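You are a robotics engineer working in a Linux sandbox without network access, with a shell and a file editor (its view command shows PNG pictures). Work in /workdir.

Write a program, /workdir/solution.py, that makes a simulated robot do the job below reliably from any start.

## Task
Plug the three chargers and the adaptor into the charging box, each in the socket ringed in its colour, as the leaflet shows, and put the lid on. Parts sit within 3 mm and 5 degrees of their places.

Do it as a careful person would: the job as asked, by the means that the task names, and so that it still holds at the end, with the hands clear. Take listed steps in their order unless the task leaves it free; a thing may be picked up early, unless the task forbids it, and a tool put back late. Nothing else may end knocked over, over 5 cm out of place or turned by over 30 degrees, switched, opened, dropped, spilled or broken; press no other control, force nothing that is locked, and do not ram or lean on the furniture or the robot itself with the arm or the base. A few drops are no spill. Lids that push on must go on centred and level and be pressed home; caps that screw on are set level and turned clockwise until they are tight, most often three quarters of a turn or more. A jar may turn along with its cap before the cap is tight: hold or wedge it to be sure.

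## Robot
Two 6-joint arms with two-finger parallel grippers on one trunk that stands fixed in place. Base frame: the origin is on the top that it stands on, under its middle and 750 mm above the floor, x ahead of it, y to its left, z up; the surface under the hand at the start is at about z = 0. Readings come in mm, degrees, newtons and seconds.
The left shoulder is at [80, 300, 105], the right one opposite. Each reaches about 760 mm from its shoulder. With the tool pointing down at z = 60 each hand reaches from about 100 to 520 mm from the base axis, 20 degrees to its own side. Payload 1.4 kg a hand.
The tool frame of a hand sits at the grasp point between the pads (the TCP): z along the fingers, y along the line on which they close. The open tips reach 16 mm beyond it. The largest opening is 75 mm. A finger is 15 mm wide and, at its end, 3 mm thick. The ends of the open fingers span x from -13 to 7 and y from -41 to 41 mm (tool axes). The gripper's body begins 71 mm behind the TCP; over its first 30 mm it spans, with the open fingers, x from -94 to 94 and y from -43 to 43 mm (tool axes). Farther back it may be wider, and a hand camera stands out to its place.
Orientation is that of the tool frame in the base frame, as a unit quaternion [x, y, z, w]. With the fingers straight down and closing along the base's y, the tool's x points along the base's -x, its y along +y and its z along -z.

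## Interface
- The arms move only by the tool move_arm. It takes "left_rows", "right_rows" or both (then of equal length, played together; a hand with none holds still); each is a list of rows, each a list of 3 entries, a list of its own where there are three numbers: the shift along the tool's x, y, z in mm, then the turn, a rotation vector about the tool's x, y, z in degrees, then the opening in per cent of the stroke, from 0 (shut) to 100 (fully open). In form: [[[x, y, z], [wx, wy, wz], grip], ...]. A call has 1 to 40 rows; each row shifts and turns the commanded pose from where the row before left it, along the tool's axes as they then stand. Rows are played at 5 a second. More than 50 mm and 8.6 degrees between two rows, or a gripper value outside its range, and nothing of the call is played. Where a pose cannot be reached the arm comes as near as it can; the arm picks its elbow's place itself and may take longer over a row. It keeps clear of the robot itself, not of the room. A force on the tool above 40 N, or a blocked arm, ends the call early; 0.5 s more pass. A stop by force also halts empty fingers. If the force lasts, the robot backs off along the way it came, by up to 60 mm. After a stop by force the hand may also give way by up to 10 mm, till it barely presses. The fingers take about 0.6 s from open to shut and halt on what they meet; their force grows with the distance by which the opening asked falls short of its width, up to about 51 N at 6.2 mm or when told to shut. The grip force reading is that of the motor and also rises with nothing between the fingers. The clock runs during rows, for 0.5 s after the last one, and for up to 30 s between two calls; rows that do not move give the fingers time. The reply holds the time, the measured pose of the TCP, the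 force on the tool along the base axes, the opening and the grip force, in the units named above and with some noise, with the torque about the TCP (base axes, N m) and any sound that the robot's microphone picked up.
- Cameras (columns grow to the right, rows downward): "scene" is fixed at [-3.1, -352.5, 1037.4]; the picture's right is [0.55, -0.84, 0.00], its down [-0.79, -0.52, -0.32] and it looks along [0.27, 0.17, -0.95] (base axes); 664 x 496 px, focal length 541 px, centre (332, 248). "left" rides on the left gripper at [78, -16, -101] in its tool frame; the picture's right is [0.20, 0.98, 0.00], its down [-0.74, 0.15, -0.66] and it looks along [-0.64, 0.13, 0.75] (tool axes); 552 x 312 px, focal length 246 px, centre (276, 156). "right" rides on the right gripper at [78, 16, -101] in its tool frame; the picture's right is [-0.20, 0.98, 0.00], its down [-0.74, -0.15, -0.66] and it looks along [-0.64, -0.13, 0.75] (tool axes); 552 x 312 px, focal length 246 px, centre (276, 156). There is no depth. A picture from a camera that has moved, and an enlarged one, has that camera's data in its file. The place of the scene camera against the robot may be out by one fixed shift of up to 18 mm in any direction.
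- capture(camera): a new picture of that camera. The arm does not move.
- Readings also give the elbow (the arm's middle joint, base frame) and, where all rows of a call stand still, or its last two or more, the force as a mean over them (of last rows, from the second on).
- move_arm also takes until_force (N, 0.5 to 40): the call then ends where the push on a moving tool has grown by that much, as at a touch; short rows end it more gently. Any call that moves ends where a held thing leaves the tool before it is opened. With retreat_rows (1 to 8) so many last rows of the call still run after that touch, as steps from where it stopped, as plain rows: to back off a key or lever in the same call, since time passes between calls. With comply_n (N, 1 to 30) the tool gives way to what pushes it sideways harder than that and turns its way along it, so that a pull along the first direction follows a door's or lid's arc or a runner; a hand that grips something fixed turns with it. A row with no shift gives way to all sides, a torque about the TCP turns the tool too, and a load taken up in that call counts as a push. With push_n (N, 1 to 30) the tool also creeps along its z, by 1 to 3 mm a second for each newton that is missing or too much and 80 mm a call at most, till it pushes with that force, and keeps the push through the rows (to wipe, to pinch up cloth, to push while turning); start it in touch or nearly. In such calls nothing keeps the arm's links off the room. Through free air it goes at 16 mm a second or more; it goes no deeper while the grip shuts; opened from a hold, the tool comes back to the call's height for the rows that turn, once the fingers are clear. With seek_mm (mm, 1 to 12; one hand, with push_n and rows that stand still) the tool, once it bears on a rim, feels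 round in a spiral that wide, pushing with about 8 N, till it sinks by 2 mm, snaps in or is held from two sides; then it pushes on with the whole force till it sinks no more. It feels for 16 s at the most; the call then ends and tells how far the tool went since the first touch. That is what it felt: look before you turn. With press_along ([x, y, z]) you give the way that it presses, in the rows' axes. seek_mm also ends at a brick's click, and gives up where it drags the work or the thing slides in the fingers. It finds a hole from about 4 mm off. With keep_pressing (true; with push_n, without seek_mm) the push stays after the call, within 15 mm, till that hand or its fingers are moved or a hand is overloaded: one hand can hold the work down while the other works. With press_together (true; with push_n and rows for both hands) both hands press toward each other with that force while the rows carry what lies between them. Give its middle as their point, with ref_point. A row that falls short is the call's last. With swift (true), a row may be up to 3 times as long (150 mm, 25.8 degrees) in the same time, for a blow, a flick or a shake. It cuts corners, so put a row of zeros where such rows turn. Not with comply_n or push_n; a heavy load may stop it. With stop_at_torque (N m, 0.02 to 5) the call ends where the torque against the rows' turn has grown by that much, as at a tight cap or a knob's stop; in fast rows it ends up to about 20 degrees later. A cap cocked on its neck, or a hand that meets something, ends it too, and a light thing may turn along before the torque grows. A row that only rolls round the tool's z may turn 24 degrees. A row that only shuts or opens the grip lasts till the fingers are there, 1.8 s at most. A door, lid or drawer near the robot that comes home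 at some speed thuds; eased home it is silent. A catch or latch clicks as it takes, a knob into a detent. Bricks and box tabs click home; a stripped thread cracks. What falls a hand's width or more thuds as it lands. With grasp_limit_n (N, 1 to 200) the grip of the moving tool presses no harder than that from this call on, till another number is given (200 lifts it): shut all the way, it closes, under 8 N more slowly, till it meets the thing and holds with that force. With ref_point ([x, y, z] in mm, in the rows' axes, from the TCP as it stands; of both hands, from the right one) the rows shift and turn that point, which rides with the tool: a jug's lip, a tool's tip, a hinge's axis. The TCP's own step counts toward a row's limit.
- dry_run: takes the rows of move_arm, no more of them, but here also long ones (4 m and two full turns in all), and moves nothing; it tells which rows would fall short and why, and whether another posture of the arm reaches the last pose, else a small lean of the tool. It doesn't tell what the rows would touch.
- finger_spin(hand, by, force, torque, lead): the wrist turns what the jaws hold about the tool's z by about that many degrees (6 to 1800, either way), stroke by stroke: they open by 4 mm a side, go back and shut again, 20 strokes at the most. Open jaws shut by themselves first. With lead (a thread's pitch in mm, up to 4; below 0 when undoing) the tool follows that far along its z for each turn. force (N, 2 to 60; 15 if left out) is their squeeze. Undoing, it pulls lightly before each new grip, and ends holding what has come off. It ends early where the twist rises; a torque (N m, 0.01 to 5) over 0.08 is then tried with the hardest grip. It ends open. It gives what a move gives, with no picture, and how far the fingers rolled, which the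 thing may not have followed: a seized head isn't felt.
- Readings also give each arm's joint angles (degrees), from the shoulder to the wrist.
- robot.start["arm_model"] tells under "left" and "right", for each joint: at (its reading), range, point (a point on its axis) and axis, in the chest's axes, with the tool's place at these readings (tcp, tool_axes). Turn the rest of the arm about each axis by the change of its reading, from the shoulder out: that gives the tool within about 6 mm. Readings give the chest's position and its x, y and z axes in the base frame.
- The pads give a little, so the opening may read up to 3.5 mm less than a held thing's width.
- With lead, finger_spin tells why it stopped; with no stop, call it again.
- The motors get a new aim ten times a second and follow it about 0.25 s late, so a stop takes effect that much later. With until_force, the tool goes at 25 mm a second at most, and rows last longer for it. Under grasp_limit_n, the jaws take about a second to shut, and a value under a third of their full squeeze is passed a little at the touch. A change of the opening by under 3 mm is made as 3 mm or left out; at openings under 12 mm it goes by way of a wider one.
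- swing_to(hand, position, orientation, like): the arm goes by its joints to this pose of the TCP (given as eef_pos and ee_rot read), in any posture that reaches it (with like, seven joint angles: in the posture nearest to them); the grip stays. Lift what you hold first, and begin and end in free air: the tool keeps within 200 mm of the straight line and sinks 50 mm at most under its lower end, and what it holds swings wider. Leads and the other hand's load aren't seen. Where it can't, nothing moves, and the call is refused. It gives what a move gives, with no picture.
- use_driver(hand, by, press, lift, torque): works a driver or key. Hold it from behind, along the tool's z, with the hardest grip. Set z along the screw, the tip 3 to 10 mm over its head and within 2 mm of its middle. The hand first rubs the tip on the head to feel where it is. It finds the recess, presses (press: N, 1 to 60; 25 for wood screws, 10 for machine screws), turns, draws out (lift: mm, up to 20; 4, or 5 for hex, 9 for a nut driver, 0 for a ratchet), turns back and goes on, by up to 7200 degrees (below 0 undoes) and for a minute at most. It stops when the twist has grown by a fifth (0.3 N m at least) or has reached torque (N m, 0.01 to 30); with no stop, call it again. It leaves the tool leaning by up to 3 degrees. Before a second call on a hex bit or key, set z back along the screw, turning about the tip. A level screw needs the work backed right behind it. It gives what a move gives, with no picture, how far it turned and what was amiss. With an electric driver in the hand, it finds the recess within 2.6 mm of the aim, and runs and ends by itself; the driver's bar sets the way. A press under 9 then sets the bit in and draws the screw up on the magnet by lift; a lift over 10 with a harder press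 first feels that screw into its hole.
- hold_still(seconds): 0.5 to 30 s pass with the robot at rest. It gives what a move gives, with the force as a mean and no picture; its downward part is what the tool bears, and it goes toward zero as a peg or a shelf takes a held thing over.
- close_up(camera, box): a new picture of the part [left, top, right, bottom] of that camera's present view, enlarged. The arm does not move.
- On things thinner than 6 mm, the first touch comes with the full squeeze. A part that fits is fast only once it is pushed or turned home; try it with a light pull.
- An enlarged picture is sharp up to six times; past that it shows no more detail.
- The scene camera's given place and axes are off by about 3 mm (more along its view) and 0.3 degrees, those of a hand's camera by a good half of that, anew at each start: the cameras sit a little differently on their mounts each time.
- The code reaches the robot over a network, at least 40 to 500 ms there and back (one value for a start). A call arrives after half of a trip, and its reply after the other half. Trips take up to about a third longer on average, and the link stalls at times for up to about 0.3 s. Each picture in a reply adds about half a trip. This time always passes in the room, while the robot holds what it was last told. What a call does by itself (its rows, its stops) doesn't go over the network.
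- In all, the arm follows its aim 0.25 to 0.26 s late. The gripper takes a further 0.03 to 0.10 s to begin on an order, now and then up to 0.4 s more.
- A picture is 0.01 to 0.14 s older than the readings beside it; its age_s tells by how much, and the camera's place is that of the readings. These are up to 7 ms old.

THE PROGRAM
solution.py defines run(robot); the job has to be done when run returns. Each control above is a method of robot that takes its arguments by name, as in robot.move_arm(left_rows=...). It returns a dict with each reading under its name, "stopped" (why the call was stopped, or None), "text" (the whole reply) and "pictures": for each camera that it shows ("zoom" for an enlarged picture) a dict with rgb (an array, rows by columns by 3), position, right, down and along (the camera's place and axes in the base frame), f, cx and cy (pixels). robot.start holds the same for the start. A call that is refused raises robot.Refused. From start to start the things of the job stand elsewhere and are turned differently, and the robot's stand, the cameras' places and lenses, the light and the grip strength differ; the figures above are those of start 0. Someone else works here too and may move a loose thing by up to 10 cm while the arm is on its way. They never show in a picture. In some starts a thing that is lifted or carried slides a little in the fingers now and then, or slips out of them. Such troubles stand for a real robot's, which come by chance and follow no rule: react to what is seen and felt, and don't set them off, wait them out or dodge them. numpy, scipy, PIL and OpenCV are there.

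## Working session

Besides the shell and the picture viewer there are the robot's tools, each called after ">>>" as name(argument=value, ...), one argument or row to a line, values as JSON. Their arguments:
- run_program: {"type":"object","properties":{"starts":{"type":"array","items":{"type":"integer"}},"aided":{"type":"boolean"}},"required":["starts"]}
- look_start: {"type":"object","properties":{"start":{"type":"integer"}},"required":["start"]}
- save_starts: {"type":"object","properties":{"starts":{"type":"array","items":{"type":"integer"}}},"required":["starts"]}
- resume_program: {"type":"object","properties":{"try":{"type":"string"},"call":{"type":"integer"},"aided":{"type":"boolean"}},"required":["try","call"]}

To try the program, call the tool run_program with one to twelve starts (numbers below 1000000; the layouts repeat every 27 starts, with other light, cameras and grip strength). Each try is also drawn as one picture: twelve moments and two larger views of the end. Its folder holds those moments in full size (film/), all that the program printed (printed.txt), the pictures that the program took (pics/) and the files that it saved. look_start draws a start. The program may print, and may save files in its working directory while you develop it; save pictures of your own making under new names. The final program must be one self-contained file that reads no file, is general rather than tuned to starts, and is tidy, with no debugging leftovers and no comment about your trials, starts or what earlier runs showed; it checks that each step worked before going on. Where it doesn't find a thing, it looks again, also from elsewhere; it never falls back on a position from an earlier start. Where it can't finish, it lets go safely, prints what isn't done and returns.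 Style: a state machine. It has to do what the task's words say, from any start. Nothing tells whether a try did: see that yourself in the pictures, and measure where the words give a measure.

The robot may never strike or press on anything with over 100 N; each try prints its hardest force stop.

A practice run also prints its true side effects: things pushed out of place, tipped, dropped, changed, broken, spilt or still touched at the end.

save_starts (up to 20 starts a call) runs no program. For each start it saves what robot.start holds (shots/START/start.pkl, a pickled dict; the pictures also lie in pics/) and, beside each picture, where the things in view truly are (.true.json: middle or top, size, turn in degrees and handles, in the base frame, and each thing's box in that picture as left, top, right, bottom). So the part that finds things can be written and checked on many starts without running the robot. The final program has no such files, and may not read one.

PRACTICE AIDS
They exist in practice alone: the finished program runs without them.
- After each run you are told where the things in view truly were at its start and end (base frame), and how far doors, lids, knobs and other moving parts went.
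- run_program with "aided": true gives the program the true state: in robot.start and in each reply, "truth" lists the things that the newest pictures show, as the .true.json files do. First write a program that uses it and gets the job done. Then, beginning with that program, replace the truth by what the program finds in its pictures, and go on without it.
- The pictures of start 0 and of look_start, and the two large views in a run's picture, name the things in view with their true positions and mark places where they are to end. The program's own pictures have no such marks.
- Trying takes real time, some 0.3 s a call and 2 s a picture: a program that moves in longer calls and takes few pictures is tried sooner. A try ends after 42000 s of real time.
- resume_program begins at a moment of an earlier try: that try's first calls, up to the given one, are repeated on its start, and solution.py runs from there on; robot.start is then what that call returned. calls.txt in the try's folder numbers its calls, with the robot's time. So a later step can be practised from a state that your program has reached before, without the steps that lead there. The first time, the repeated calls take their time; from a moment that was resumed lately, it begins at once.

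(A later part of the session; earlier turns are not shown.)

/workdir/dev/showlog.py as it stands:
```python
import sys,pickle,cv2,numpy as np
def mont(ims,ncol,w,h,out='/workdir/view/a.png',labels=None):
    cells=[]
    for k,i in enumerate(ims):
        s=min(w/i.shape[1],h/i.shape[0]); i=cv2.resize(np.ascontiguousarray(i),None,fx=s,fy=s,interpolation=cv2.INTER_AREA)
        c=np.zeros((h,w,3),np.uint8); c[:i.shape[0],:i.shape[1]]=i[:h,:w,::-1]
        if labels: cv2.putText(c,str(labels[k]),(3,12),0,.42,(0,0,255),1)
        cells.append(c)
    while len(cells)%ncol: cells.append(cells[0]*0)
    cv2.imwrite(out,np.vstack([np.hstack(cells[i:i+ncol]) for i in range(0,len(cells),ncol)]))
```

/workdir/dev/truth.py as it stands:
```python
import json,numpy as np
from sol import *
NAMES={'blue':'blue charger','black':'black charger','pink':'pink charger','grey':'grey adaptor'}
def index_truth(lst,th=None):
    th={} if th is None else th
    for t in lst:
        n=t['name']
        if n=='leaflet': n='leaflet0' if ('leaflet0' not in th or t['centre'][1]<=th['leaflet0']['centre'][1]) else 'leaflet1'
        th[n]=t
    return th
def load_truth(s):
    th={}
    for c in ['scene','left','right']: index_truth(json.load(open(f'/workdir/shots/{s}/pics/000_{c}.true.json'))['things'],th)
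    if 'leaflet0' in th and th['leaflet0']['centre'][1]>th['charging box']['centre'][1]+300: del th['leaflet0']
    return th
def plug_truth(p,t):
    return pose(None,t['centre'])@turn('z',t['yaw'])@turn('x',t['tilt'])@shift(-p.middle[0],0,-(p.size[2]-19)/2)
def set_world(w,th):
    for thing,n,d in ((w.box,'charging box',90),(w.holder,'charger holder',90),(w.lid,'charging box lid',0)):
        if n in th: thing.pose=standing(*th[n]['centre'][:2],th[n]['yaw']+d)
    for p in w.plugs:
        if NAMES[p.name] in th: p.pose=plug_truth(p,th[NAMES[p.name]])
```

>>> run_program(
  starts=[100,101,102,103,104,105,106,107,108,109,110,111],
  aided=false,
)

```text
start 100: the program ran to its end; ended at 791 s after 496 calls; force stops 0; side effects: none; picture: runs/046_start100/film.png
truly, at the start (base frame, mm): blue charger middle [152.0, -176.0, 13.0], turned 6.0 degrees; black charger middle [358.0, -482.0, 17.0], turned 82.0 degrees; pink charger middle [157.0, -472.0, 14.0], turned 177.0 degrees; grey adaptor middle [432.0, -13.0, 20.0], turned 118.0 degrees; charging box lid middle [330.0, 119.0, 18.0], turned -2.0 degrees; camera body middle [337.0, 334.0, 18.0], turned -78.0 degrees; battery cover middle [350.0, 250.0, 8.0], turned -105.0 degrees; charger holder middle [320.0, -355.0, 14.0], turned -90.0 degrees; charging box cord middle [543.0, -348.0, 21.0]; camera battery middle [230.0, 260.0, 14.0], turned -15.0 degrees; steel thumb nut middle [225.0, 350.0, 8.0], turned 90.0 degrees; charging box middle [270.0, -120.0, 41.0], turned -90.0 degrees; leaflet middle [559.0, 490.0, 133.0], turned -90.0 degrees; leaflet middle [598.0, -68.0, 133.0], turned -91.0 degrees; charging box plug middle [687.0, -420.0, 160.0], turned -90.0 degrees
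truly, at the end (base frame, mm): charging box lid middle [269.0, -119.0, 94.0], turned -90.0 degrees; charger holder middle [320.0, -355.0, 14.0], turned -90.0 degrees; steel thumb nut middle [225.0, 350.0, 8.0], turned 90.0 degrees; camera body middle [337.0, 334.0, 18.0], turned -78.0 degrees; camera battery middle [230.0, 260.0, 14.0], turned -15.0 degrees; battery cover middle [350.0, 250.0, 8.0], turned -105.0 degrees; charging box middle [270.0, -120.0, 41.0], turned -90.0 degrees; charging box cord middle [543.0, -348.0, 21.0]; leaflet middle [559.0, 490.0, 133.0], turned -90.0 degrees; charging box plug middle [687.0, -420.0, 160.0], turned -90.0 degrees

start 101: the program ran to its end; ended at 1031 s after 640 calls; force stops 0; side effects: none; picture: runs/046_start101/film.png
truly, at the start (base frame, mm): blue charger middle [417.0, -1.0, 13.0], turned 74.0 degrees; black charger middle [142.0, 38.0, 17.0], turned 88.0 degrees; pink charger middle [285.0, -95.0, 14.0], turned -121.0 degrees; grey adaptor middle [239.0, -277.0, 20.0], turned 41.0 degrees; charging box lid middle [251.0, 300.0, 18.0], turned -2.0 degrees; battery cover middle [350.0, 450.0, 8.0], turned -105.0 degrees; charger holder middle [320.0, -155.0, 14.0], turned -90.0 degrees; charging box cord middle [543.0, -148.0, 21.0]; leaflet middle [593.0, 139.0, 133.0], turned -91.0 degrees; charging box middle [270.0, 80.0, 41.0], turned -90.0 degrees; camera body middle [337.0, 534.0, 18.0], turned -78.0 degrees; charging box plug middle [687.0, -220.0, 160.0], turned -90.0 degrees; steel thumb nut middle [225.0, 550.0, 8.0], turned 90.0 degrees; leaflet middle [559.0, 690.0, 133.0], turned -90.0 degrees
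truly, at the end (base frame, mm): blue charger middle [270.0, 168.0, 42.0], turned -90.0 degrees; charging box lid middle [269.0, 81.0, 94.0], turned -90.0 degrees; camera battery middle [230.0, 460.0, 14.0], turned -15.0 degrees; steel thumb nut middle [225.0, 550.0, 8.0], turned 90.0 degrees; battery cover middle [350.0, 450.0, 8.0], turned -105.0 degrees; camera body middle [337.0, 534.0, 18.0], turned -78.0 degrees; charger holder middle [320.0, -155.0, 14.0], turned -90.0 degrees; charging box cord middle [543.0, -148.0, 21.0]; charging box middle [270.0, 80.0, 41.0], turned -90.0 degrees; leaflet middle [559.0, 690.0, 133.0], turned -90.0 degrees

start 102: the program ran to its end; ended at 1181 s after 572 calls; force stops 0; side effects: none; picture: runs/046_start102/film.png
truly, at the start (base frame, mm): blue charger middle [352.0, -146.0, 13.0], turned -140.0 degrees; black charger middle [48.0, -480.0, 17.0], turned -124.0 degrees; pink charger middle [321.0, -455.0, 37.0], turned -180.0 degrees; grey adaptor middle [83.0, -152.0, 20.0], turned -7.0 degrees; charging box lid middle [233.0, 47.0, 18.0], turned -179.0 degrees; leaflet middle [509.0, 390.0, 133.0], turned -90.0 degrees; camera body middle [287.0, 234.0, 18.0], turned -78.0 degrees; leaflet middle [536.0, -161.0, 133.0], turned -86.0 degrees; battery cover middle [300.0, 150.0, 8.0], turned -105.0 degrees; charging box cord middle [493.0, -448.0, 21.0]; charging box middle [220.0, -220.0, 41.0], turned -90.0 degrees; charger holder middle [270.0, -455.0, 14.0], turned -90.0 degrees; camera battery middle [180.0, 160.0, 14.0], turned -15.0 degrees; camera bracket middle [306.0, 588.0, 9.0], turned -96.0 degrees; charging box plug middle [637.0, -520.0, 160.0], turned -90.0 degrees
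truly, at the end (base frame, mm): blue charger middle [219.0, -132.0, 42.0], turned 90.0 degrees; black charger middle [219.0, -184.0, 46.0], turned 90.0 degrees; pink charger middle [219.0, -236.0, 44.0], turned -90.0 degrees; grey adaptor middle [220.0, -304.0, 43.0], turned 90.0 degrees; charging box lid middle [219.0, -219.0, 94.0], turned -90.0 degrees; charger holder middle [270.0, -454.0, 14.0], turned -89.0 degrees; charging box middle [219.0, -220.0, 41.0], turned -90.0 degrees; camera body middle [287.0, 234.0, 18.0], turned -78.0 degrees; charging box cord middle [493.0, -448.0, 21.0]; leaflet middle [509.0, 390.0, 133.0], turned -90.0 degrees; camera battery middle [180.0, 160.0, 14.0], turned -15.0 degrees; battery cover middle [300.0, 150.0, 8.0], turned -105.0 degrees; leaflet middle [536.0, -161.0, 133.0], turned -86.0 degrees; charging box plug middle [637.0, -520.0, 160.0], turned -90.0 degrees

start 103: the program ran to its end; ended at 503 s after 353 calls; force stops 0; side effects: none; picture: runs/046_start103/film.png
truly, at the start (base frame, mm): blue charger middle [432.0, -545.0, 35.0], turned 179.0 degrees; black charger middle [29.0, -533.0, 17.0], turned -6.0 degrees; pink charger middle [438.0, -226.0, 14.0], turned -161.0 degrees; grey adaptor middle [390.0, -642.0, 20.0], turned -162.0 degrees; charging box lid middle [238.0, -79.0, 18.0], turned 13.0 degrees; leaflet middle [559.0, 290.0, 133.0], turned -90.0 degrees; charger holder middle [316.0, -543.0, 14.0], turned -91.0 degrees; camera body middle [337.0, 134.0, 18.0], turned -78.0 degrees; camera bracket middle [356.0, 488.0, 9.0], turned -96.0 degrees; steel thumb nut middle [225.0, 150.0, 8.0], turned 90.0 degrees; battery cover middle [350.0, 50.0, 8.0], turned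 -105.0 degrees; camera battery middle [230.0, 60.0, 14.0], turned -15.0 degrees; charging box middle [270.0, -320.0, 41.0], turned -90.0 degrees; charging box cord middle [543.0, -548.0, 21.0]
truly, at the end (base frame, mm): charging box lid middle [269.0, -320.0, 94.0], turned 90.0 degrees; charging box middle [270.0, -320.0, 41.0], turned -90.0 degrees; camera bracket middle [356.0, 488.0, 9.0], turned -96.0 degrees; charger holder middle [316.0, -544.0, 14.0], turned -91.0 degrees; steel thumb nut middle [225.0, 150.0, 8.0], turned 90.0 degrees; leaflet middle [599.0, -286.0, 133.0], turned -89.0 degrees; charging box cord middle [543.0, -548.0, 21.0]; camera body middle [337.0, 134.0, 18.0], turned -78.0 degrees; leaflet middle [559.0, 290.0, 133.0], turned -90.0 degrees; camera battery middle [230.0, 60.0, 14.0], turned -15.0 degrees

start 104: the program ran to its end; ended at 893 s after 521 calls; force stops 0; side effects: none; picture: runs/046_start104/film.png
truly, at the start (base frame, mm): blue charger middle [417.0, 45.0, 13.0], turned -18.0 degrees; black charger middle [127.0, -140.0, 17.0], turned -96.0 degrees; pink charger middle [154.0, 14.0, 14.0], turned 148.0 degrees; grey adaptor middle [235.0, -257.0, 20.0], turned -4.0 degrees; charging box lid middle [319.0, 337.0, 18.0], turned 2.0 degrees; battery cover middle [350.0, 450.0, 8.0], turned -105.0 degrees; charger holder middle [320.0, -155.0, 14.0], turned -90.0 degrees; charging box cord middle [543.0, -148.0, 21.0]; leaflet middle [590.0, 118.0, 133.0], turned -93.0 degrees; charging box middle [270.0, 80.0, 41.0], turned -90.0 degrees; camera body middle [337.0, 534.0, 18.0], turned -78.0 degrees; charging box plug middle [687.0, -220.0, 160.0], turned -90.0 degrees; steel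 thumb nut middle [225.0, 550.0, 8.0], turned 90.0 degrees; leaflet middle [559.0, 690.0, 133.0], turned -90.0 degrees
truly, at the end (base frame, mm): charging box lid middle [270.0, 80.0, 94.0], turned -90.0 degrees; camera battery middle [230.0, 460.0, 14.0], turned -15.0 degrees; steel thumb nut middle [225.0, 550.0, 8.0], turned 90.0 degrees; battery cover middle [350.0, 450.0, 8.0], turned -105.0 degrees; camera body middle [337.0, 534.0, 18.0], turned -78.0 degrees; charger holder middle [320.0, -152.0, 14.0], turned -90.0 degrees; charging box cord middle [543.0, -148.0, 21.0]; charging box middle [270.0, 80.0, 41.0], turned -90.0 degrees; leaflet middle [559.0, 690.0, 133.0], turned -90.0 degrees

start 105: the program ran to its end; ended at 1239 s after 598 calls; force stops 0; side effects: none; picture: runs/046_start105/film.png
truly, at the start (base frame, mm): blue charger middle [404.0, -4.0, 13.0], turned 81.0 degrees; black charger middle [123.0, 54.0, 17.0], turned -157.0 degrees; pink charger middle [38.0, -126.0, 14.0], turned -3.0 degrees; grey adaptor middle [275.0, -258.0, 20.0], turned 45.0 degrees; charging box lid middle [307.0, 341.0, 18.0], turned -5.0 degrees; battery cover middle [350.0, 450.0, 8.0], turned -105.0 degrees; charger holder middle [320.0, -155.0, 14.0], turned -90.0 degrees; leaflet middle [599.0, 200.0, 133.0], turned -91.0 degrees; charging box cord middle [543.0, -148.0, 21.0]; charging box middle [270.0, 80.0, 41.0], turned -90.0 degrees; camera body middle [337.0, 534.0, 18.0], turned -78.0 degrees; charging box plug middle [687.0, -220.0, 160.0], turned -90.0 degrees; steel thumb nut middle [225.0, 550.0, 8.0], turned 90.0 degrees; leaflet middle [559.0, 690.0, 133.0], turned -90.0 degrees
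truly, at the end (base frame, mm): charging box lid middle [269.0, 80.0, 94.0], turned -90.0 degrees; camera battery middle [230.0, 460.0, 14.0], turned -15.0 degrees; battery cover middle [350.0, 450.0, 8.0], turned -105.0 degrees; camera body middle [337.0, 534.0, 18.0], turned -78.0 degrees; charger holder middle [320.0, -153.0, 14.0], turned -90.0 degrees; charging box cord middle [543.0, -148.0, 21.0]; charging box middle [270.0, 80.0, 41.0], turned -90.0 degrees; leaflet middle [559.0, 690.0, 133.0], turned -90.0 degrees

start 106: the program ran to its end; ended at 1140 s after 581 calls; force stops 0; side effects: none; picture: runs/046_start106/film.png
truly, at the start (base frame, mm): blue charger middle [125.0, -120.0, 13.0], turned -175.0 degrees; black charger middle [294.0, -309.0, 17.0], turned 51.0 degrees; pink charger middle [316.0, 162.0, 14.0], turned 10.0 degrees; grey adaptor middle [356.0, -1.0, 20.0], turned 56.0 degrees; charging box lid middle [255.0, 279.0, 18.0], turned -1.0 degrees; charging box cord middle [493.0, -198.0, 21.0]; battery cover middle [300.0, 400.0, 8.0], turned -105.0 degrees; charger holder middle [261.0, -197.0, 14.0], turned -87.0 degrees; charging box plug middle [637.0, -270.0, 160.0], turned -90.0 degrees; camera body middle [287.0, 484.0, 18.0], turned -78.0 degrees; leaflet middle [542.0, 90.0, 133.0], turned -89.0 degrees; camera battery middle [180.0, 410.0, 14.0], turned -15.0 degrees; charging box middle [220.0, 30.0, 41.0], turned -90.0 degrees; leaflet middle [509.0, 640.0, 133.0], turned -90.0 degrees
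truly, at the end (base frame, mm): blue charger middle [220.0, 118.0, 42.0], turned 90.0 degrees; black charger middle [220.0, 66.0, 46.0], turned 90.0 degrees; charging box lid middle [220.0, 30.0, 94.0], turned -90.0 degrees; camera battery middle [180.0, 410.0, 14.0], turned -15.0 degrees; steel thumb nut middle [175.0, 500.0, 8.0], turned 90.0 degrees; camera body middle [287.0, 484.0, 18.0], turned -78.0 degrees; battery cover middle [300.0, 400.0, 8.0], turned -105.0 degrees; charger holder middle [261.0, -197.0, 14.0], turned -86.0 degrees; charging box cord middle [494.0, -198.0, 21.0]; leaflet middle [509.0, 640.0, 133.0], turned -90.0 degrees; charging box plug middle [637.0, -270.0, 160.0], turned -90.0 degrees; charging box middle [220.0, 30.0, 41.0], turned -90.0 degrees

start 107: the program ran to its end; ended at 722 s after 491 calls; force stops 0; side effects: none; picture: runs/046_start107/film.png
truly, at the start (base frame, mm): blue charger middle [135.0, -604.0, 13.0], turned 178.0 degrees; black charger middle [417.0, -464.0, 17.0], turned -51.0 degrees; pink charger middle [236.0, -591.0, 14.0], turned 31.0 degrees; grey adaptor middle [99.0, -509.0, 20.0], turned -144.0 degrees; charging box lid middle [253.0, -181.0, 18.0], turned 11.0 degrees; camera bracket middle [356.0, 388.0, 9.0], turned -96.0 degrees; leaflet middle [559.0, 190.0, 133.0], turned -90.0 degrees; wrist cuff middle [235.0, 340.0, 44.0], turned -82.0 degrees; leaflet middle [576.0, -385.0, 133.0], turned -90.0 degrees; charging box middle [270.0, -420.0, 41.0], turned -90.0 degrees; marker block middle [240.0, 435.0, 16.0], turned -100.0 degrees; camera body middle [337.0, 34.0, 18.0], turned -78.0 degrees; steel thumb nut middle [225.0, 50.0, 8.0], turned 90.0 degrees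; camera battery middle [230.0, -40.0, 14.0], turned -15.0 degrees; charger holder middle [320.0, -655.0, 14.0], turned -90.0 degrees; charging box cord middle [543.0, -648.0, 21.0]
truly, at the end (base frame, mm): charging box lid middle [270.0, -420.0, 94.0], turned -90.0 degrees; charging box middle [270.0, -420.0, 41.0], turned -90.0 degrees; marker block middle [240.0, 435.0, 16.0], turned -100.0 degrees; wrist cuff middle [235.0, 340.0, 44.0], turned -82.0 degrees; camera bracket middle [356.0, 388.0, 9.0], turned -96.0 degrees; charger holder middle [320.0, -652.0, 14.0], turned -89.0 degrees; leaflet middle [576.0, -385.0, 133.0], turned -90.0 degrees; camera battery middle [230.0, -40.0, 14.0], turned -15.0 degrees; battery cover middle [350.0, -50.0, 8.0], turned -105.0 degrees; card holder middle [100.0, 835.0, 10.0], turned -90.0 degrees; charging box cord middle [543.0, -648.0, 21.0]; steel thumb nut middle [225.0, 50.0, 8.0], turned 90.0 degrees

start 108: the program ran to its end; ended at 868 s after 497 calls; force stops 0; side effects: none; picture: runs/046_start108/film.png
truly, at the start (base frame, mm): blue charger middle [458.0, -412.0, 35.0], turned 169.0 degrees; black charger middle [404.0, -156.0, 17.0], turned -29.0 degrees; pink charger middle [121.0, -169.0, 14.0], turned -29.0 degrees; grey adaptor middle [263.0, -419.0, 25.0], turned -22.0 degrees; charging box lid middle [234.0, 124.0, 18.0], turned 11.0 degrees; camera body middle [337.0, 334.0, 18.0], turned -78.0 degrees; battery cover middle [350.0, 250.0, 8.0], turned -105.0 degrees; charger holder middle [344.0, -391.0, 14.0], turned -101.0 degrees; charging box cord middle [543.0, -348.0, 21.0]; camera battery middle [230.0, 260.0, 14.0], turned -15.0 degrees; steel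 thumb nut middle [225.0, 350.0, 8.0], turned 90.0 degrees; charging box middle [270.0, -120.0, 41.0], turned -90.0 degrees; leaflet middle [559.0, 490.0, 133.0], turned -90.0 degrees; leaflet middle [594.0, -55.0, 133.0], turned -91.0 degrees; charging box plug middle [687.0, -420.0, 160.0], turned -90.0 degrees
truly, at the end (base frame, mm): blue charger middle [270.0, -32.0, 42.0], turned -90.0 degrees; black charger middle [270.0, -84.0, 46.0], turned 90.0 degrees; pink charger middle [270.0, -136.0, 44.0], turned 90.0 degrees; charging box lid middle [270.0, -120.0, 94.0], turned 90.0 degrees; charger holder middle [344.0, -390.0, 14.0], turned -101.0 degrees; steel thumb nut middle [225.0, 350.0, 8.0], turned 90.0 degrees; camera body middle [337.0, 334.0, 18.0], turned -78.0 degrees; camera battery middle [230.0, 260.0, 14.0], turned -15.0 degrees; charging box middle [270.0, -120.0, 41.0], turned -90.0 degrees; battery cover middle [350.0, 250.0, 8.0], turned -105.0 degrees; charging box cord middle [543.0, -348.0, 21.0]; leaflet middle [559.0, 490.0, 133.0], turned -90.0 degrees; charging box plug middle [687.0, -420.0, 160.0], turned -90.0 degrees

start 109: the program ran to its end; ended at 689 s after 406 calls; force stops 0; side effects: none; picture: runs/046_start109/film.png
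truly, at the start (base frame, mm): blue charger middle [458.0, -254.0, 35.0], turned -174.0 degrees; black charger middle [141.0, 32.0, 17.0], turned 17.0 degrees; pink charger middle [149.0, -67.0, 14.0], turned 107.0 degrees; grey adaptor middle [381.0, 46.0, 20.0], turned -68.0 degrees; charging box lid middle [338.0, 211.0, 18.0], turned 178.0 degrees; battery cover middle [350.0, 350.0, 8.0], turned -105.0 degrees; charger holder middle [343.0, -267.0, 14.0], turned -84.0 degrees; camera body middle [337.0, 434.0, 18.0], turned -78.0 degrees; charging box cord middle [543.0, -248.0, 21.0]; camera battery middle [230.0, 360.0, 14.0], turned -15.0 degrees; charging box middle [270.0, -20.0, 41.0], turned -90.0 degrees; leaflet middle [598.0, 35.0, 133.0], turned -89.0 degrees; leaflet middle [559.0, 590.0, 133.0], turned -90.0 degrees
truly, at the end (base frame, mm): charging box lid middle [269.0, -20.0, 94.0], turned 90.0 degrees; steel thumb nut middle [225.0, 450.0, 8.0], turned 90.0 degrees; camera battery middle [230.0, 360.0, 14.0], turned -15.0 degrees; charger holder middle [343.0, -267.0, 14.0], turned -84.0 degrees; camera body middle [337.0, 434.0, 18.0], turned -78.0 degrees; battery cover middle [350.0, 350.0, 8.0], turned -105.0 degrees; charging box cord middle [543.0, -248.0, 21.0]; charging box middle [270.0, -20.0, 41.0], turned -90.0 degrees; leaflet middle [559.0, 590.0, 133.0], turned -90.0 degrees; charging box plug middle [687.0, -320.0, 160.0], turned -90.0 degrees

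start 110: the program ran to its end; ended at 1673 s after 1182 calls; force stops 0; side effects: none; picture: runs/046_start110/film.png
truly, at the start (base frame, mm): pink charger middle [1.0, -572.0, 14.0], turned -163.0 degrees; grey adaptor middle [354.0, -307.0, 20.0], turned -57.0 degrees; charging box lid middle [257.0, -83.0, 18.0], turned -7.0 degrees; leaflet middle [510.0, 291.0, 133.0], turned -90.0 degrees; leaflet middle [544.0, -280.0, 133.0], turned -90.0 degrees; charging box middle [220.0, -320.0, 41.0], turned -90.0 degrees; camera body middle [287.0, 134.0, 18.0], turned -78.0 degrees; camera bracket middle [306.0, 488.0, 9.0], turned -96.0 degrees; battery cover middle [300.0, 50.0, 8.0], turned -105.0 degrees; steel thumb nut middle [175.0, 150.0, 8.0], turned 90.0 degrees; charging box cord middle [493.0, -548.0, 21.0]; charger holder middle [264.0, -553.0, 14.0], turned -90.0 degrees; camera battery middle [180.0, 60.0, 14.0], turned -15.0 degrees; charging box plug middle [637.0, -620.0, 160.0], turned -90.0 degrees
truly, at the end (base frame, mm): blue charger middle [277.0, -638.0, 13.0], turned 63.0 degrees; black charger middle [156.0, -498.0, 17.0], turned -98.0 degrees; pink charger middle [1.0, -572.0, 14.0], turned -163.0 degrees; grey adaptor middle [354.0, -307.0, 20.0], turned -57.0 degrees; charging box lid middle [257.0, -83.0, 18.0], turned -7.0 degrees; wrist cuff middle [185.0, 440.0, 44.0], turned -82.0 degrees; charging box middle [220.0, -320.0, 41.0], turned -90.0 degrees; marker block middle [190.0, 535.0, 16.0], turned -100.0 degrees; camera bracket middle [306.0, 488.0, 9.0], turned -96.0 degrees; charger holder middle [264.0, -553.0, 14.0], turned -90.0 degrees; leaflet middle [544.0, -280.0, 133.0], turned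 -90.0 degrees; steel thumb nut middle [175.0, 150.0, 8.0], turned 90.0 degrees; charging box cord middle [493.0, -548.0, 21.0]; leaflet middle [510.0, 291.0, 133.0], turned -90.0 degrees; camera body middle [287.0, 134.0, 18.0], turned -78.0 degrees; camera battery middle [180.0, 60.0, 14.0], turned -15.0 degrees
Giving up: the box is not to be seen.
Not done: the blue part, the black part, the pink part, the grey part, the lid part.

start 111: the program ran to its end; ended at 1143 s after 592 calls; force stops 0; side effects: none; picture: runs/046_start111/film.png
truly, at the start (base frame, mm): blue charger middle [430.0, 115.0, 13.0], turned 88.0 degrees; black charger middle [242.0, -283.0, 17.0], turned -171.0 degrees; pink charger middle [127.0, 18.0, 14.0], turned 114.0 degrees; grey adaptor middle [160.0, -203.0, 23.0], turned 24.0 degrees; charging box lid middle [268.0, 319.0, 18.0], turned 12.0 degrees; battery cover middle [350.0, 450.0, 8.0], turned -105.0 degrees; charger holder middle [320.0, -155.0, 14.0], turned -90.0 degrees; charging box cord middle [543.0, -148.0, 21.0]; leaflet middle [590.0, 136.0, 133.0], turned -87.0 degrees; charging box middle [270.0, 80.0, 41.0], turned -90.0 degrees; camera body middle [337.0, 534.0, 18.0], turned -78.0 degrees; steel thumb nut middle [225.0, 550.0, 8.0], turned 90.0 degrees; leaflet middle [559.0, 690.0, 133.0], turned -90.0 degrees
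truly, at the end (base frame, mm): charging box lid middle [269.0, 80.0, 94.0], turned -90.0 degrees; camera battery middle [230.0, 460.0, 14.0], turned -15.0 degrees; steel thumb nut middle [225.0, 550.0, 8.0], turned 90.0 degrees; battery cover middle [350.0, 450.0, 8.0], turned -105.0 degrees; camera body middle [337.0, 534.0, 18.0], turned -78.0 degrees; charger holder middle [321.0, -154.0, 14.0], turned -90.0 degrees; charging box cord middle [543.0, -148.0, 21.0]; charging box middle [270.0, 80.0, 41.0], turned -90.0 degrees; leaflet middle [559.0, 690.0, 133.0], turned -90.0 degrees
```

```bash
cd /workdir; ls runs/046_start110 runs/046_start110/pics | head -60; head -60 runs/046_start110/calls.txt | cut -c1-150; cat runs/046_start110/printed.txt
```

```text
runs/046_start110:
calls.txt
film
film.png
pics
printed.txt
solution.py

runs/046_start110/pics:
000_left.json
000_left.png
000_right.json
000_right.png
000_scene.json
000_scene.png
001_scene.json
001_scene.png
002_scene.json
002_scene.png
003_zoom.json
003_zoom.png
004_zoom.json
004_zoom.png
005_zoom.json
005_zoom.png
009_scene.json
009_scene.png
010_zoom.json
010_zoom.png
011_zoom.json
011_zoom.png
012_zoom.json
012_zoom.png
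016_scene.json
016_scene.png
017_zoom.json
017_zoom.png
018_zoom.json
018_zoom.png
019_zoom.json
019_zoom.png
023_scene.json
023_scene.png
024_zoom.json
024_zoom.png
025_zoom.json
025_zoom.png
026_zoom.json
026_zoom.png
030_right.json
030_right.png
031_zoom.json
031_zoom.png
033_zoom.json
033_zoom.png
034_zoom.json
034_zoom.png
036_right.json
036_right.png
037_zoom.json
1 0.2 s capture
2 0.7 s capture
3 2.6 s close_up
4 3.3 s close_up
5 4.0 s close_up
6 7.8 s move_arm
7 10.3 s move_arm
8 10.6 s capture
9 12.5 s close_up
10 13.1 s close_up
11 13.8 s close_up
12 17.6 s move_arm
13 20.8 s move_arm
14 21.0 s capture
15 22.8 s close_up
16 23.4 s close_up
17 24.2 s close_up
18 29.2 s move_arm
19 31.8 s move_arm
20 32.0 s capture
21 34.0 s close_up
22 34.7 s close_up
23 35.5 s close_up
24 38.5 s move_arm
25 42.1 s move_arm
26 42.3 s capture
27 44.2 s close_up
28 44.8 s close_up
29 45.4 s close_up
30 48.5 s move_arm
31 48.7 s capture
32 50.5 s close_up
33 51.1 s close_up
34 51.7 s close_up
35 55.6 s move_arm
36 60.0 s move_arm
37 60.2 s capture
38 62.0 s close_up
39 62.6 s close_up
40 63.1 s close_up
41 66.3 s move_arm
42 66.5 s capture
43 68.2 s close_up
44 68.8 s close_up
45 69.3 s close_up
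46 72.6 s move_arm
47 74.4 s move_arm
48 74.6 s capture
49 76.3 s close_up
50 76.9 s close_up
51 77.4 s close_up
52 79.4 s move_arm
53 81.2 s move_arm
54 81.4 s capture
55 83.2 s close_up
56 83.7 s close_up
57 84.2 s close_up
58 86.0 s move_arm
59 87.2 s move_arm
60 88.8 s move_arm
Giving up: the box is not to be seen.
Not done: the blue part, the black part, the pink part, the grey part, the lid part.
```

View /workdir/runs/046_start110/film.png

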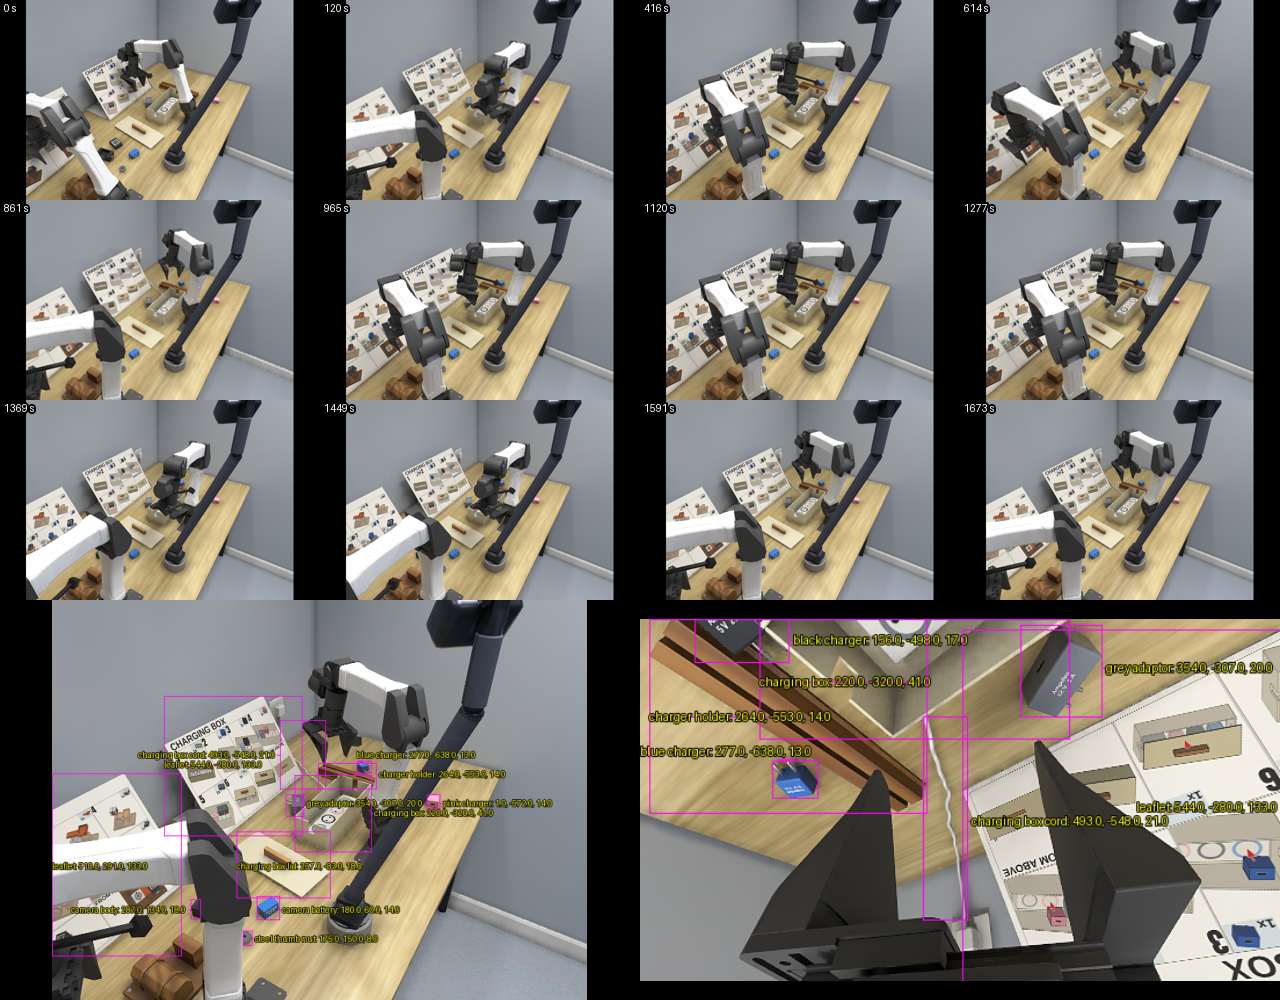

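```bash
cd /workdir && cat runs/046_start110/pics/000_scene.json; echo; cat runs/046_start110/pics/030_right.json; echo; ls runs/046_start110/pics | grep -v zoom | grep png | head -24 | tr '\n' ' '; cat dev/mont.py; cd runs/046_start110/pics; python3 /workdir/dev/mont.py /workdir/view/m.png 3 0.8 000_scene.png 009_scene.png 016_scene.png 023_scene.png 030_right.png 036_right.png 003_zoom.png 004_zoom.png 005_zoom.png
```

```text
{"position": [-269.4, 555.7, 767.8], "right": [-0.8548, -0.5189, 0.0], "down": [-0.2931, 0.4828, -0.8252], "along": [0.4282, -0.7054, -0.5648], "f": 519.1, "cx": 332.0, "cy": 248.0, "age_s": 0.031}
{"position": [169.5, -272.2, 278.9], "right": [0.127, 0.9914, 0.032], "down": [0.6554, -0.1081, 0.7475], "along": [0.7445, -0.074, -0.6636], "f": 246.3, "cx": 276.0, "cy": 156.0, "age_s": 0.023}
000_left.png 000_right.png 000_scene.png 001_scene.png 002_scene.png 009_scene.png 016_scene.png 023_scene.png 030_right.png 036_right.png 044_left.png 050_left.png 058_right.png 065_left.png 077_scene.png 084_scene.png 091_scene.png 098_right.png 1004_scene.png 1010_scene.png 1016_scene.png 1022_right.png 1027_right.png 1033_left.png import sys,cv2,numpy as np
out=sys.argv[1]; ncol=int(sys.argv[2]); sc=float(sys.argv[3]); fs=sys.argv[4:]
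ims=[cv2.imread(f) for f in fs]
h=max(i.shape[0] for i in ims); w=max(i.shape[1] for i in ims)
cells=[]
for f,i in zip(fs,ims):
    c=np.zeros((h,w,3),np.uint8); c[:i.shape[0],:i.shape[1]]=i
    c=cv2.resize(c,None,fx=sc,fy=sc,interpolation=cv2.INTER_AREA if sc<1 else cv2.INTER_CUBIC)
    cv2.putText(c,f.split('/')[-1][:-4],(4,14),0,0.5,(0,0,255),1); cells.append(c)
while len(cells)%ncol: cells.append(np.zeros_like(cells[0]))
cv2.imwrite(out,np.vstack([np.hstack(cells[i:i+ncol]) for i in range(0,len(cells),ncol)]))
```

View /workdir/view/m.png

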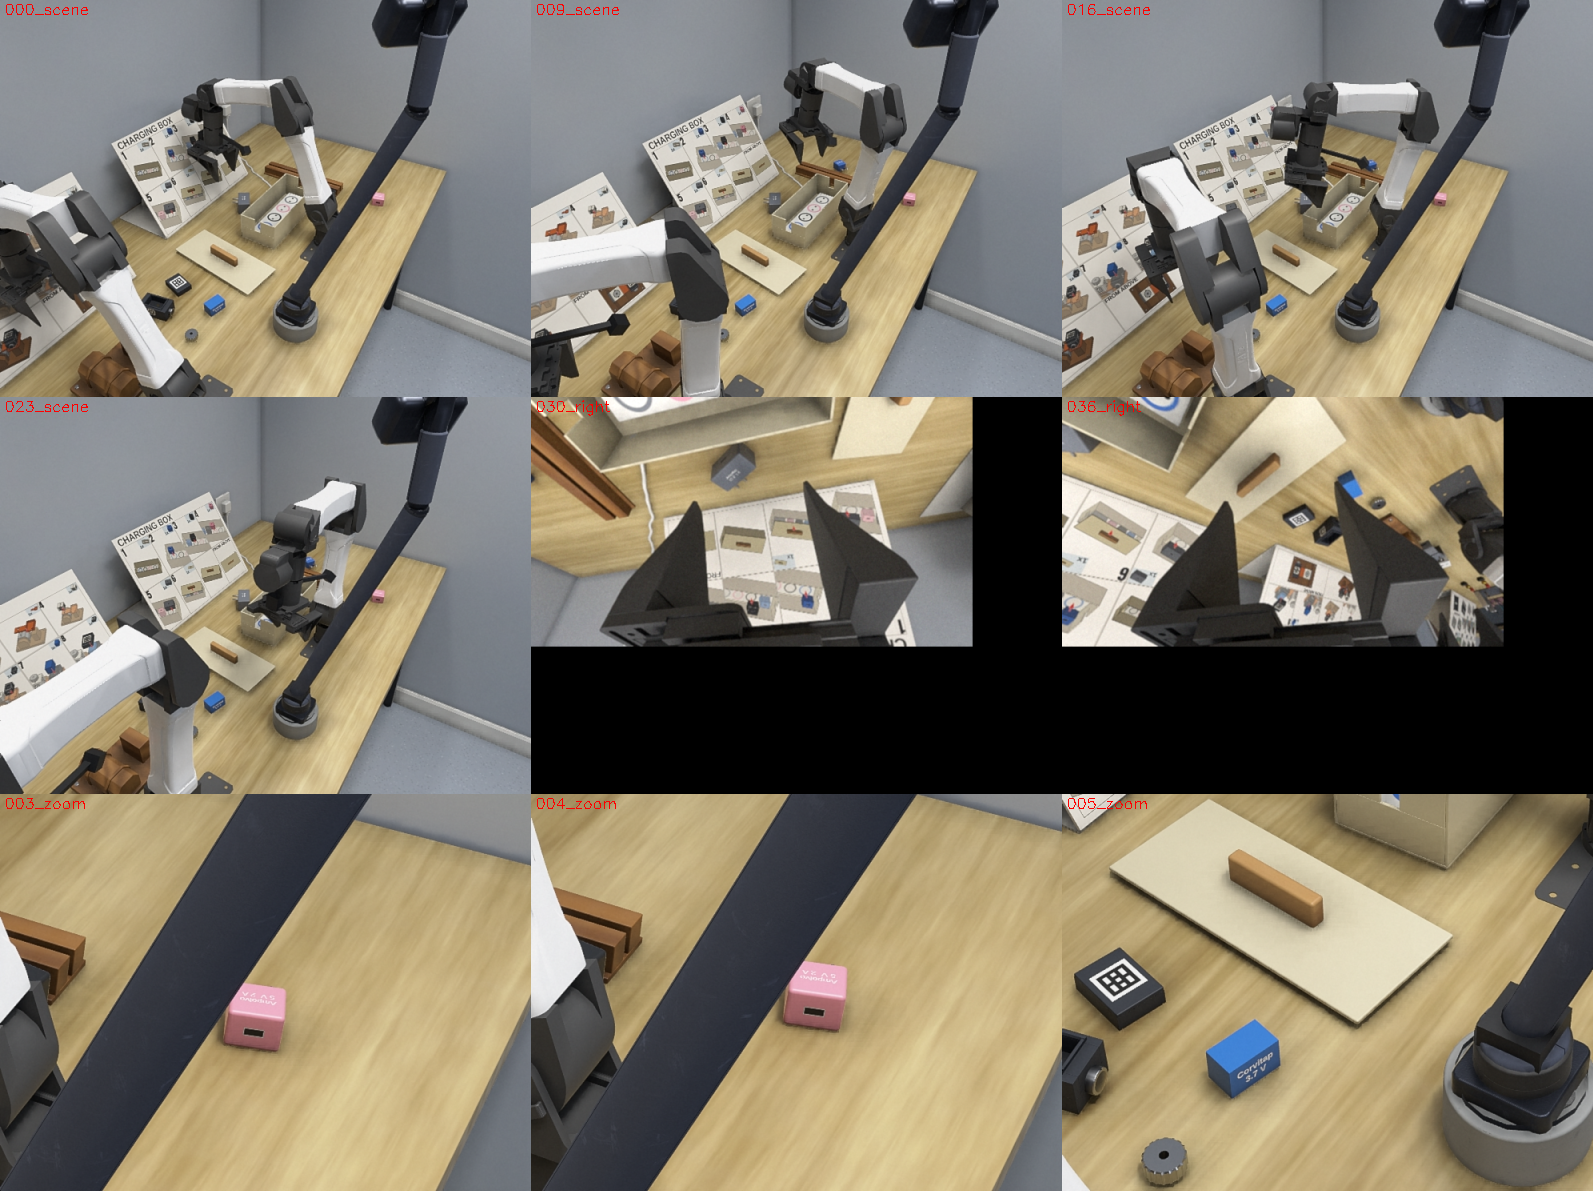

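```bash
cd /workdir && ls shots | tr '\n' ' '; echo; ls shots/$(ls shots | head -1) shots/$(ls shots | head -1)/pics; ls dev
```

```text
0 1 10 11 12 13 14 15 16 17 18 19 2 20 21 22 23 24 25 26 27 28 29 3 30 31 32 33 34 35 36 37 38 39 4 5 6 7 8 9 
shots/0:
pics
start.pkl

shots/0/pics:
000_left.json
000_left.png
000_left.true.json
000_right.json
000_right.png
000_right.true.json
000_scene.json
000_scene.png
000_scene.true.json
around.sh
boxfit.py
cal4.pkl
calfit.py
col.py
colstat.py
ed.py
exp1.py
exp2.py
exp3.py
exp4.py
exp5.py
extra.py
fake.py
guard.py
heldset.py
heldstat.py
heldtest.py
idfit.py
idstat.py
kin.py
log.sh
mont.py
plantest.py
pushes.py
refit.py
resume.sh
routetest.py
showlog.py
slips.py
snap.py
sol.py
sol_old.py
spotbench.py
spotset.pkl
spotset.py
stiff.py
summ.py
t1.py
t2.py
t3.py
t4.py
tail.py
tmap.py
tmap2.py
truth.py
upgrade.py
verdict.py
views.py
views_041_start47.pkl
views_041_start51.pkl
vis.py
vt.py
why.py
```

>>> save_starts(
  starts=[110,200,201,202,203,204,205,206,207,208,209,210,211,212,213,214,215,216,217,218],
)

```text
shots/110: start.pkl, pics/000_scene.true.json, pics/000_right.true.json, pics/000_left.true.json
shots/200: start.pkl, pics/000_scene.true.json, pics/000_right.true.json, pics/000_left.true.json
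shots/201: start.pkl, pics/000_scene.true.json, pics/000_right.true.json, pics/000_left.true.json
shots/202: start.pkl, pics/000_scene.true.json, pics/000_right.true.json, pics/000_left.true.json
shots/203: start.pkl, pics/000_scene.true.json, pics/000_right.true.json, pics/000_left.true.json
shots/204: start.pkl, pics/000_scene.true.json, pics/000_right.true.json, pics/000_left.true.json
shots/205: start.pkl, pics/000_scene.true.json, pics/000_right.true.json, pics/000_left.true.json
shots/206: start.pkl, pics/000_scene.true.json, pics/000_right.true.json, pics/000_left.true.json
shots/207: start.pkl, pics/000_scene.true.json, pics/000_right.true.json, pics/000_left.true.json
shots/208: start.pkl, pics/000_scene.true.json, pics/000_right.true.json, pics/000_left.true.json
shots/209: start.pkl, pics/000_scene.true.json, pics/000_right.true.json, pics/000_left.true.json
shots/210: start.pkl, pics/000_scene.true.json, pics/000_right.true.json, pics/000_left.true.json
shots/211: start.pkl, pics/000_scene.true.json, pics/000_right.true.json, pics/000_left.true.json
shots/212: start.pkl, pics/000_scene.true.json, pics/000_right.true.json, pics/000_left.true.json
shots/213: start.pkl, pics/000_scene.true.json, pics/000_right.true.json, pics/000_left.true.json
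shots/214: start.pkl, pics/000_scene.true.json, pics/000_right.true.json, pics/000_left.true.json
shots/215: start.pkl, pics/000_scene.true.json, pics/000_right.true.json, pics/000_left.true.json
shots/216: start.pkl, pics/000_scene.true.json, pics/000_right.true.json, pics/000_left.true.json
shots/217: start.pkl, pics/000_scene.true.json, pics/000_right.true.json, pics/000_left.true.json
shots/218: start.pkl, pics/000_scene.true.json, pics/000_right.true.json, pics/000_left.true.json
```

>>> save_starts(
  starts=[219,220,221,222,223,224,225,226,227,228,229,230,231,232,233,234,235,236,237,238],
)

```text
shots/219: start.pkl, pics/000_scene.true.json, pics/000_right.true.json, pics/000_left.true.json
shots/220: start.pkl, pics/000_scene.true.json, pics/000_right.true.json, pics/000_left.true.json
shots/221: start.pkl, pics/000_scene.true.json, pics/000_right.true.json, pics/000_left.true.json
shots/222: start.pkl, pics/000_scene.true.json, pics/000_right.true.json, pics/000_left.true.json
shots/223: start.pkl, pics/000_scene.true.json, pics/000_right.true.json, pics/000_left.true.json
shots/224: start.pkl, pics/000_scene.true.json, pics/000_right.true.json, pics/000_left.true.json
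shots/225: start.pkl, pics/000_scene.true.json, pics/000_right.true.json, pics/000_left.true.json
shots/226: start.pkl, pics/000_scene.true.json, pics/000_right.true.json, pics/000_left.true.json
shots/227: start.pkl, pics/000_scene.true.json, pics/000_right.true.json, pics/000_left.true.json
shots/228: start.pkl, pics/000_scene.true.json, pics/000_right.true.json, pics/000_left.true.json
shots/229: start.pkl, pics/000_scene.true.json, pics/000_right.true.json, pics/000_left.true.json
shots/230: start.pkl, pics/000_scene.true.json, pics/000_right.true.json, pics/000_left.true.json
shots/231: start.pkl, pics/000_scene.true.json, pics/000_right.true.json, pics/000_left.true.json
shots/232: start.pkl, pics/000_scene.true.json, pics/000_right.true.json, pics/000_left.true.json
shots/233: start.pkl, pics/000_scene.true.json, pics/000_right.true.json, pics/000_left.true.json
shots/234: start.pkl, pics/000_scene.true.json, pics/000_right.true.json, pics/000_left.true.json
shots/235: start.pkl, pics/000_scene.true.json, pics/000_right.true.json, pics/000_left.true.json
shots/236: start.pkl, pics/000_scene.true.json, pics/000_right.true.json, pics/000_left.true.json
shots/237: start.pkl, pics/000_scene.true.json, pics/000_right.true.json, pics/000_left.true.json
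shots/238: start.pkl, pics/000_scene.true.json, pics/000_right.true.json, pics/000_left.true.json
```

>>> save_starts(
  starts=[239,240,241,242,243,244,245,246,247,248,249,250,251,252,253,254,255,256,257,258],
)

```text
shots/239: start.pkl, pics/000_scene.true.json, pics/000_right.true.json, pics/000_left.true.json
shots/240: start.pkl, pics/000_scene.true.json, pics/000_right.true.json, pics/000_left.true.json
shots/241: start.pkl, pics/000_scene.true.json, pics/000_right.true.json, pics/000_left.true.json
shots/242: start.pkl, pics/000_scene.true.json, pics/000_right.true.json, pics/000_left.true.json
shots/243: start.pkl, pics/000_scene.true.json, pics/000_right.true.json, pics/000_left.true.json
shots/244: start.pkl, pics/000_scene.true.json, pics/000_right.true.json, pics/000_left.true.json
shots/245: start.pkl, pics/000_scene.true.json, pics/000_right.true.json, pics/000_left.true.json
shots/246: start.pkl, pics/000_scene.true.json, pics/000_right.true.json, pics/000_left.true.json
shots/247: start.pkl, pics/000_scene.true.json, pics/000_right.true.json, pics/000_left.true.json
shots/248: start.pkl, pics/000_scene.true.json, pics/000_right.true.json, pics/000_left.true.json
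shots/249: start.pkl, pics/000_scene.true.json, pics/000_right.true.json, pics/000_left.true.json
shots/250: start.pkl, pics/000_scene.true.json, pics/000_right.true.json, pics/000_left.true.json
shots/251: start.pkl, pics/000_scene.true.json, pics/000_right.true.json, pics/000_left.true.json
shots/252: start.pkl, pics/000_scene.true.json, pics/000_right.true.json, pics/000_left.true.json
shots/253: start.pkl, pics/000_scene.true.json, pics/000_right.true.json, pics/000_left.true.json
shots/254: start.pkl, pics/000_scene.true.json, pics/000_right.true.json, pics/000_left.true.json
shots/255: start.pkl, pics/000_scene.true.json, pics/000_right.true.json, pics/000_left.true.json
shots/256: start.pkl, pics/000_scene.true.json, pics/000_right.true.json, pics/000_left.true.json
shots/257: start.pkl, pics/000_scene.true.json, pics/000_right.true.json, pics/000_left.true.json
shots/258: start.pkl, pics/000_scene.true.json, pics/000_right.true.json, pics/000_left.true.json
```

>>> save_starts(
  starts=[259,260,261,262,263,264,265,266,267,268,269,270,271,272,273,274,275,276,277,278],
)

```text
shots/259: start.pkl, pics/000_scene.true.json, pics/000_right.true.json, pics/000_left.true.json
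shots/260: start.pkl, pics/000_scene.true.json, pics/000_right.true.json, pics/000_left.true.json
shots/261: start.pkl, pics/000_scene.true.json, pics/000_right.true.json, pics/000_left.true.json
shots/262: start.pkl, pics/000_scene.true.json, pics/000_right.true.json, pics/000_left.true.json
shots/263: start.pkl, pics/000_scene.true.json, pics/000_right.true.json, pics/000_left.true.json
shots/264: start.pkl, pics/000_scene.true.json, pics/000_right.true.json, pics/000_left.true.json
shots/265: start.pkl, pics/000_scene.true.json, pics/000_right.true.json, pics/000_left.true.json
shots/266: start.pkl, pics/000_scene.true.json, pics/000_right.true.json, pics/000_left.true.json
shots/267: start.pkl, pics/000_scene.true.json, pics/000_right.true.json, pics/000_left.true.json
shots/268: start.pkl, pics/000_scene.true.json, pics/000_right.true.json, pics/000_left.true.json
shots/269: start.pkl, pics/000_scene.true.json, pics/000_right.true.json, pics/000_left.true.json
shots/270: start.pkl, pics/000_scene.true.json, pics/000_right.true.json, pics/000_left.true.json
shots/271: start.pkl, pics/000_scene.true.json, pics/000_right.true.json, pics/000_left.true.json
shots/272: start.pkl, pics/000_scene.true.json, pics/000_right.true.json, pics/000_left.true.json
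shots/273: start.pkl, pics/000_scene.true.json, pics/000_right.true.json, pics/000_left.true.json
shots/274: start.pkl, pics/000_scene.true.json, pics/000_right.true.json, pics/000_left.true.json
shots/275: start.pkl, pics/000_scene.true.json, pics/000_right.true.json, pics/000_left.true.json
shots/276: start.pkl, pics/000_scene.true.json, pics/000_right.true.json, pics/000_left.true.json
shots/277: start.pkl, pics/000_scene.true.json, pics/000_right.true.json, pics/000_left.true.json
shots/278: start.pkl, pics/000_scene.true.json, pics/000_right.true.json, pics/000_left.true.json
```

```bash
cd /workdir && cat dev/fake.py; cat dev/vt.py | head -40
```

```text
import sys,json,pickle,time; sys.path.insert(0,'/workdir/dev')
import sol; from sol import *
np.set_printoptions(precision=1,suppress=True,linewidth=170)
from truth import *
class FakeTable:
    def __init__(s): pass
    def room(s,p):
        far=np.where(p[...,1]>s.leaf[1]-210-40,s.leaf[0]-100,700)
        return np.minimum((far+.42*p[...,2]-p[...,0])*.92,p[...,1]-(s.box[1]-558))
    def is_bare(s,p): return True
    def bare_spots(s,r): return np.array([(x,y) for x in range(0,600,20) for y in range(int(s.box[1])-500,int(s.box[1])+300,20)],float)
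sol.TableMap=FakeTable
class FL:
    def __init__(s,st): s.readings=dict(st)
def setq(arm,q):
    T=pose(None,BASES[arm.side])@link_frames(q)[3]; arm.link.readings[arm.side+'_eef_pos']=T[:3,3]; arm.link.readings[arm.side+'_ee_rot']=Rotation.from_matrix(T[:3,:3]).as_quat(); arm.aimed=q
def tilt(T): return round(math.degrees(math.atan2(T[2,0],-T[2,2])))
def setup(s):
    st=pickle.load(open(f'/workdir/shots/{s}/start.pkl','rb')); link=FL(st); arms={a:Arm(link,a) for a in BASES}; w=World(arms)
    th=load_truth(s); set_world(w,th); w.table.box=th['charging box']['centre']; w.table.leaf=th.get('leaflet0',{'centre':[w.table.box[0]+320,w.table.box[1]+50]})['centre']
    w.lid.first_pose=w.lid.pose
    for a in arms.values(): setq(a,a.home)
    return w,arms
import sys,json,pickle,time; sys.path.insert(0,'/workdir/dev')
import sol; from sol import *
from truth import *
from showlog import mont
np.set_printoptions(precision=2,suppress=True,linewidth=170)
if not hasattr(sol,'TableMap'): sol.TableMap=lambda:None
class FL:
    def __init__(s,st): s.readings=dict(st)
def campose(p): return pose(Rotation.from_matrix(np.c_[p['right'],p['down'],p['along']]).as_matrix(),p['position'])
def draw(f,im=None,crop=True,scale=2,col=(0,255,0)):
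    v=f.view; im=cv2.resize(v.rgb.clip(0,255).astype(np.uint8),None,fx=scale,fy=scale,interpolation=cv2.INTER_CUBIC) if im is None else im
    P=(f.sketch.pixels+.5)*scale-.5
    for p,w in zip(P,f.sketch.weights): cv2.circle(im,tuple((p*16).clip(-1e6,1e6).astype(int).tolist()),14,col if w>.5 else (255,255,0),-1,cv2.LINE_AA,4)
    if crop and len(P):
        a=np.maximum(P.min(0)-25,0).astype(int); b=np.maximum((P.max(0)+25).astype(int),a+10); c=im[a[1]:b[1],a[0]:b[0]]
        if c.size: im=c
    return im
```

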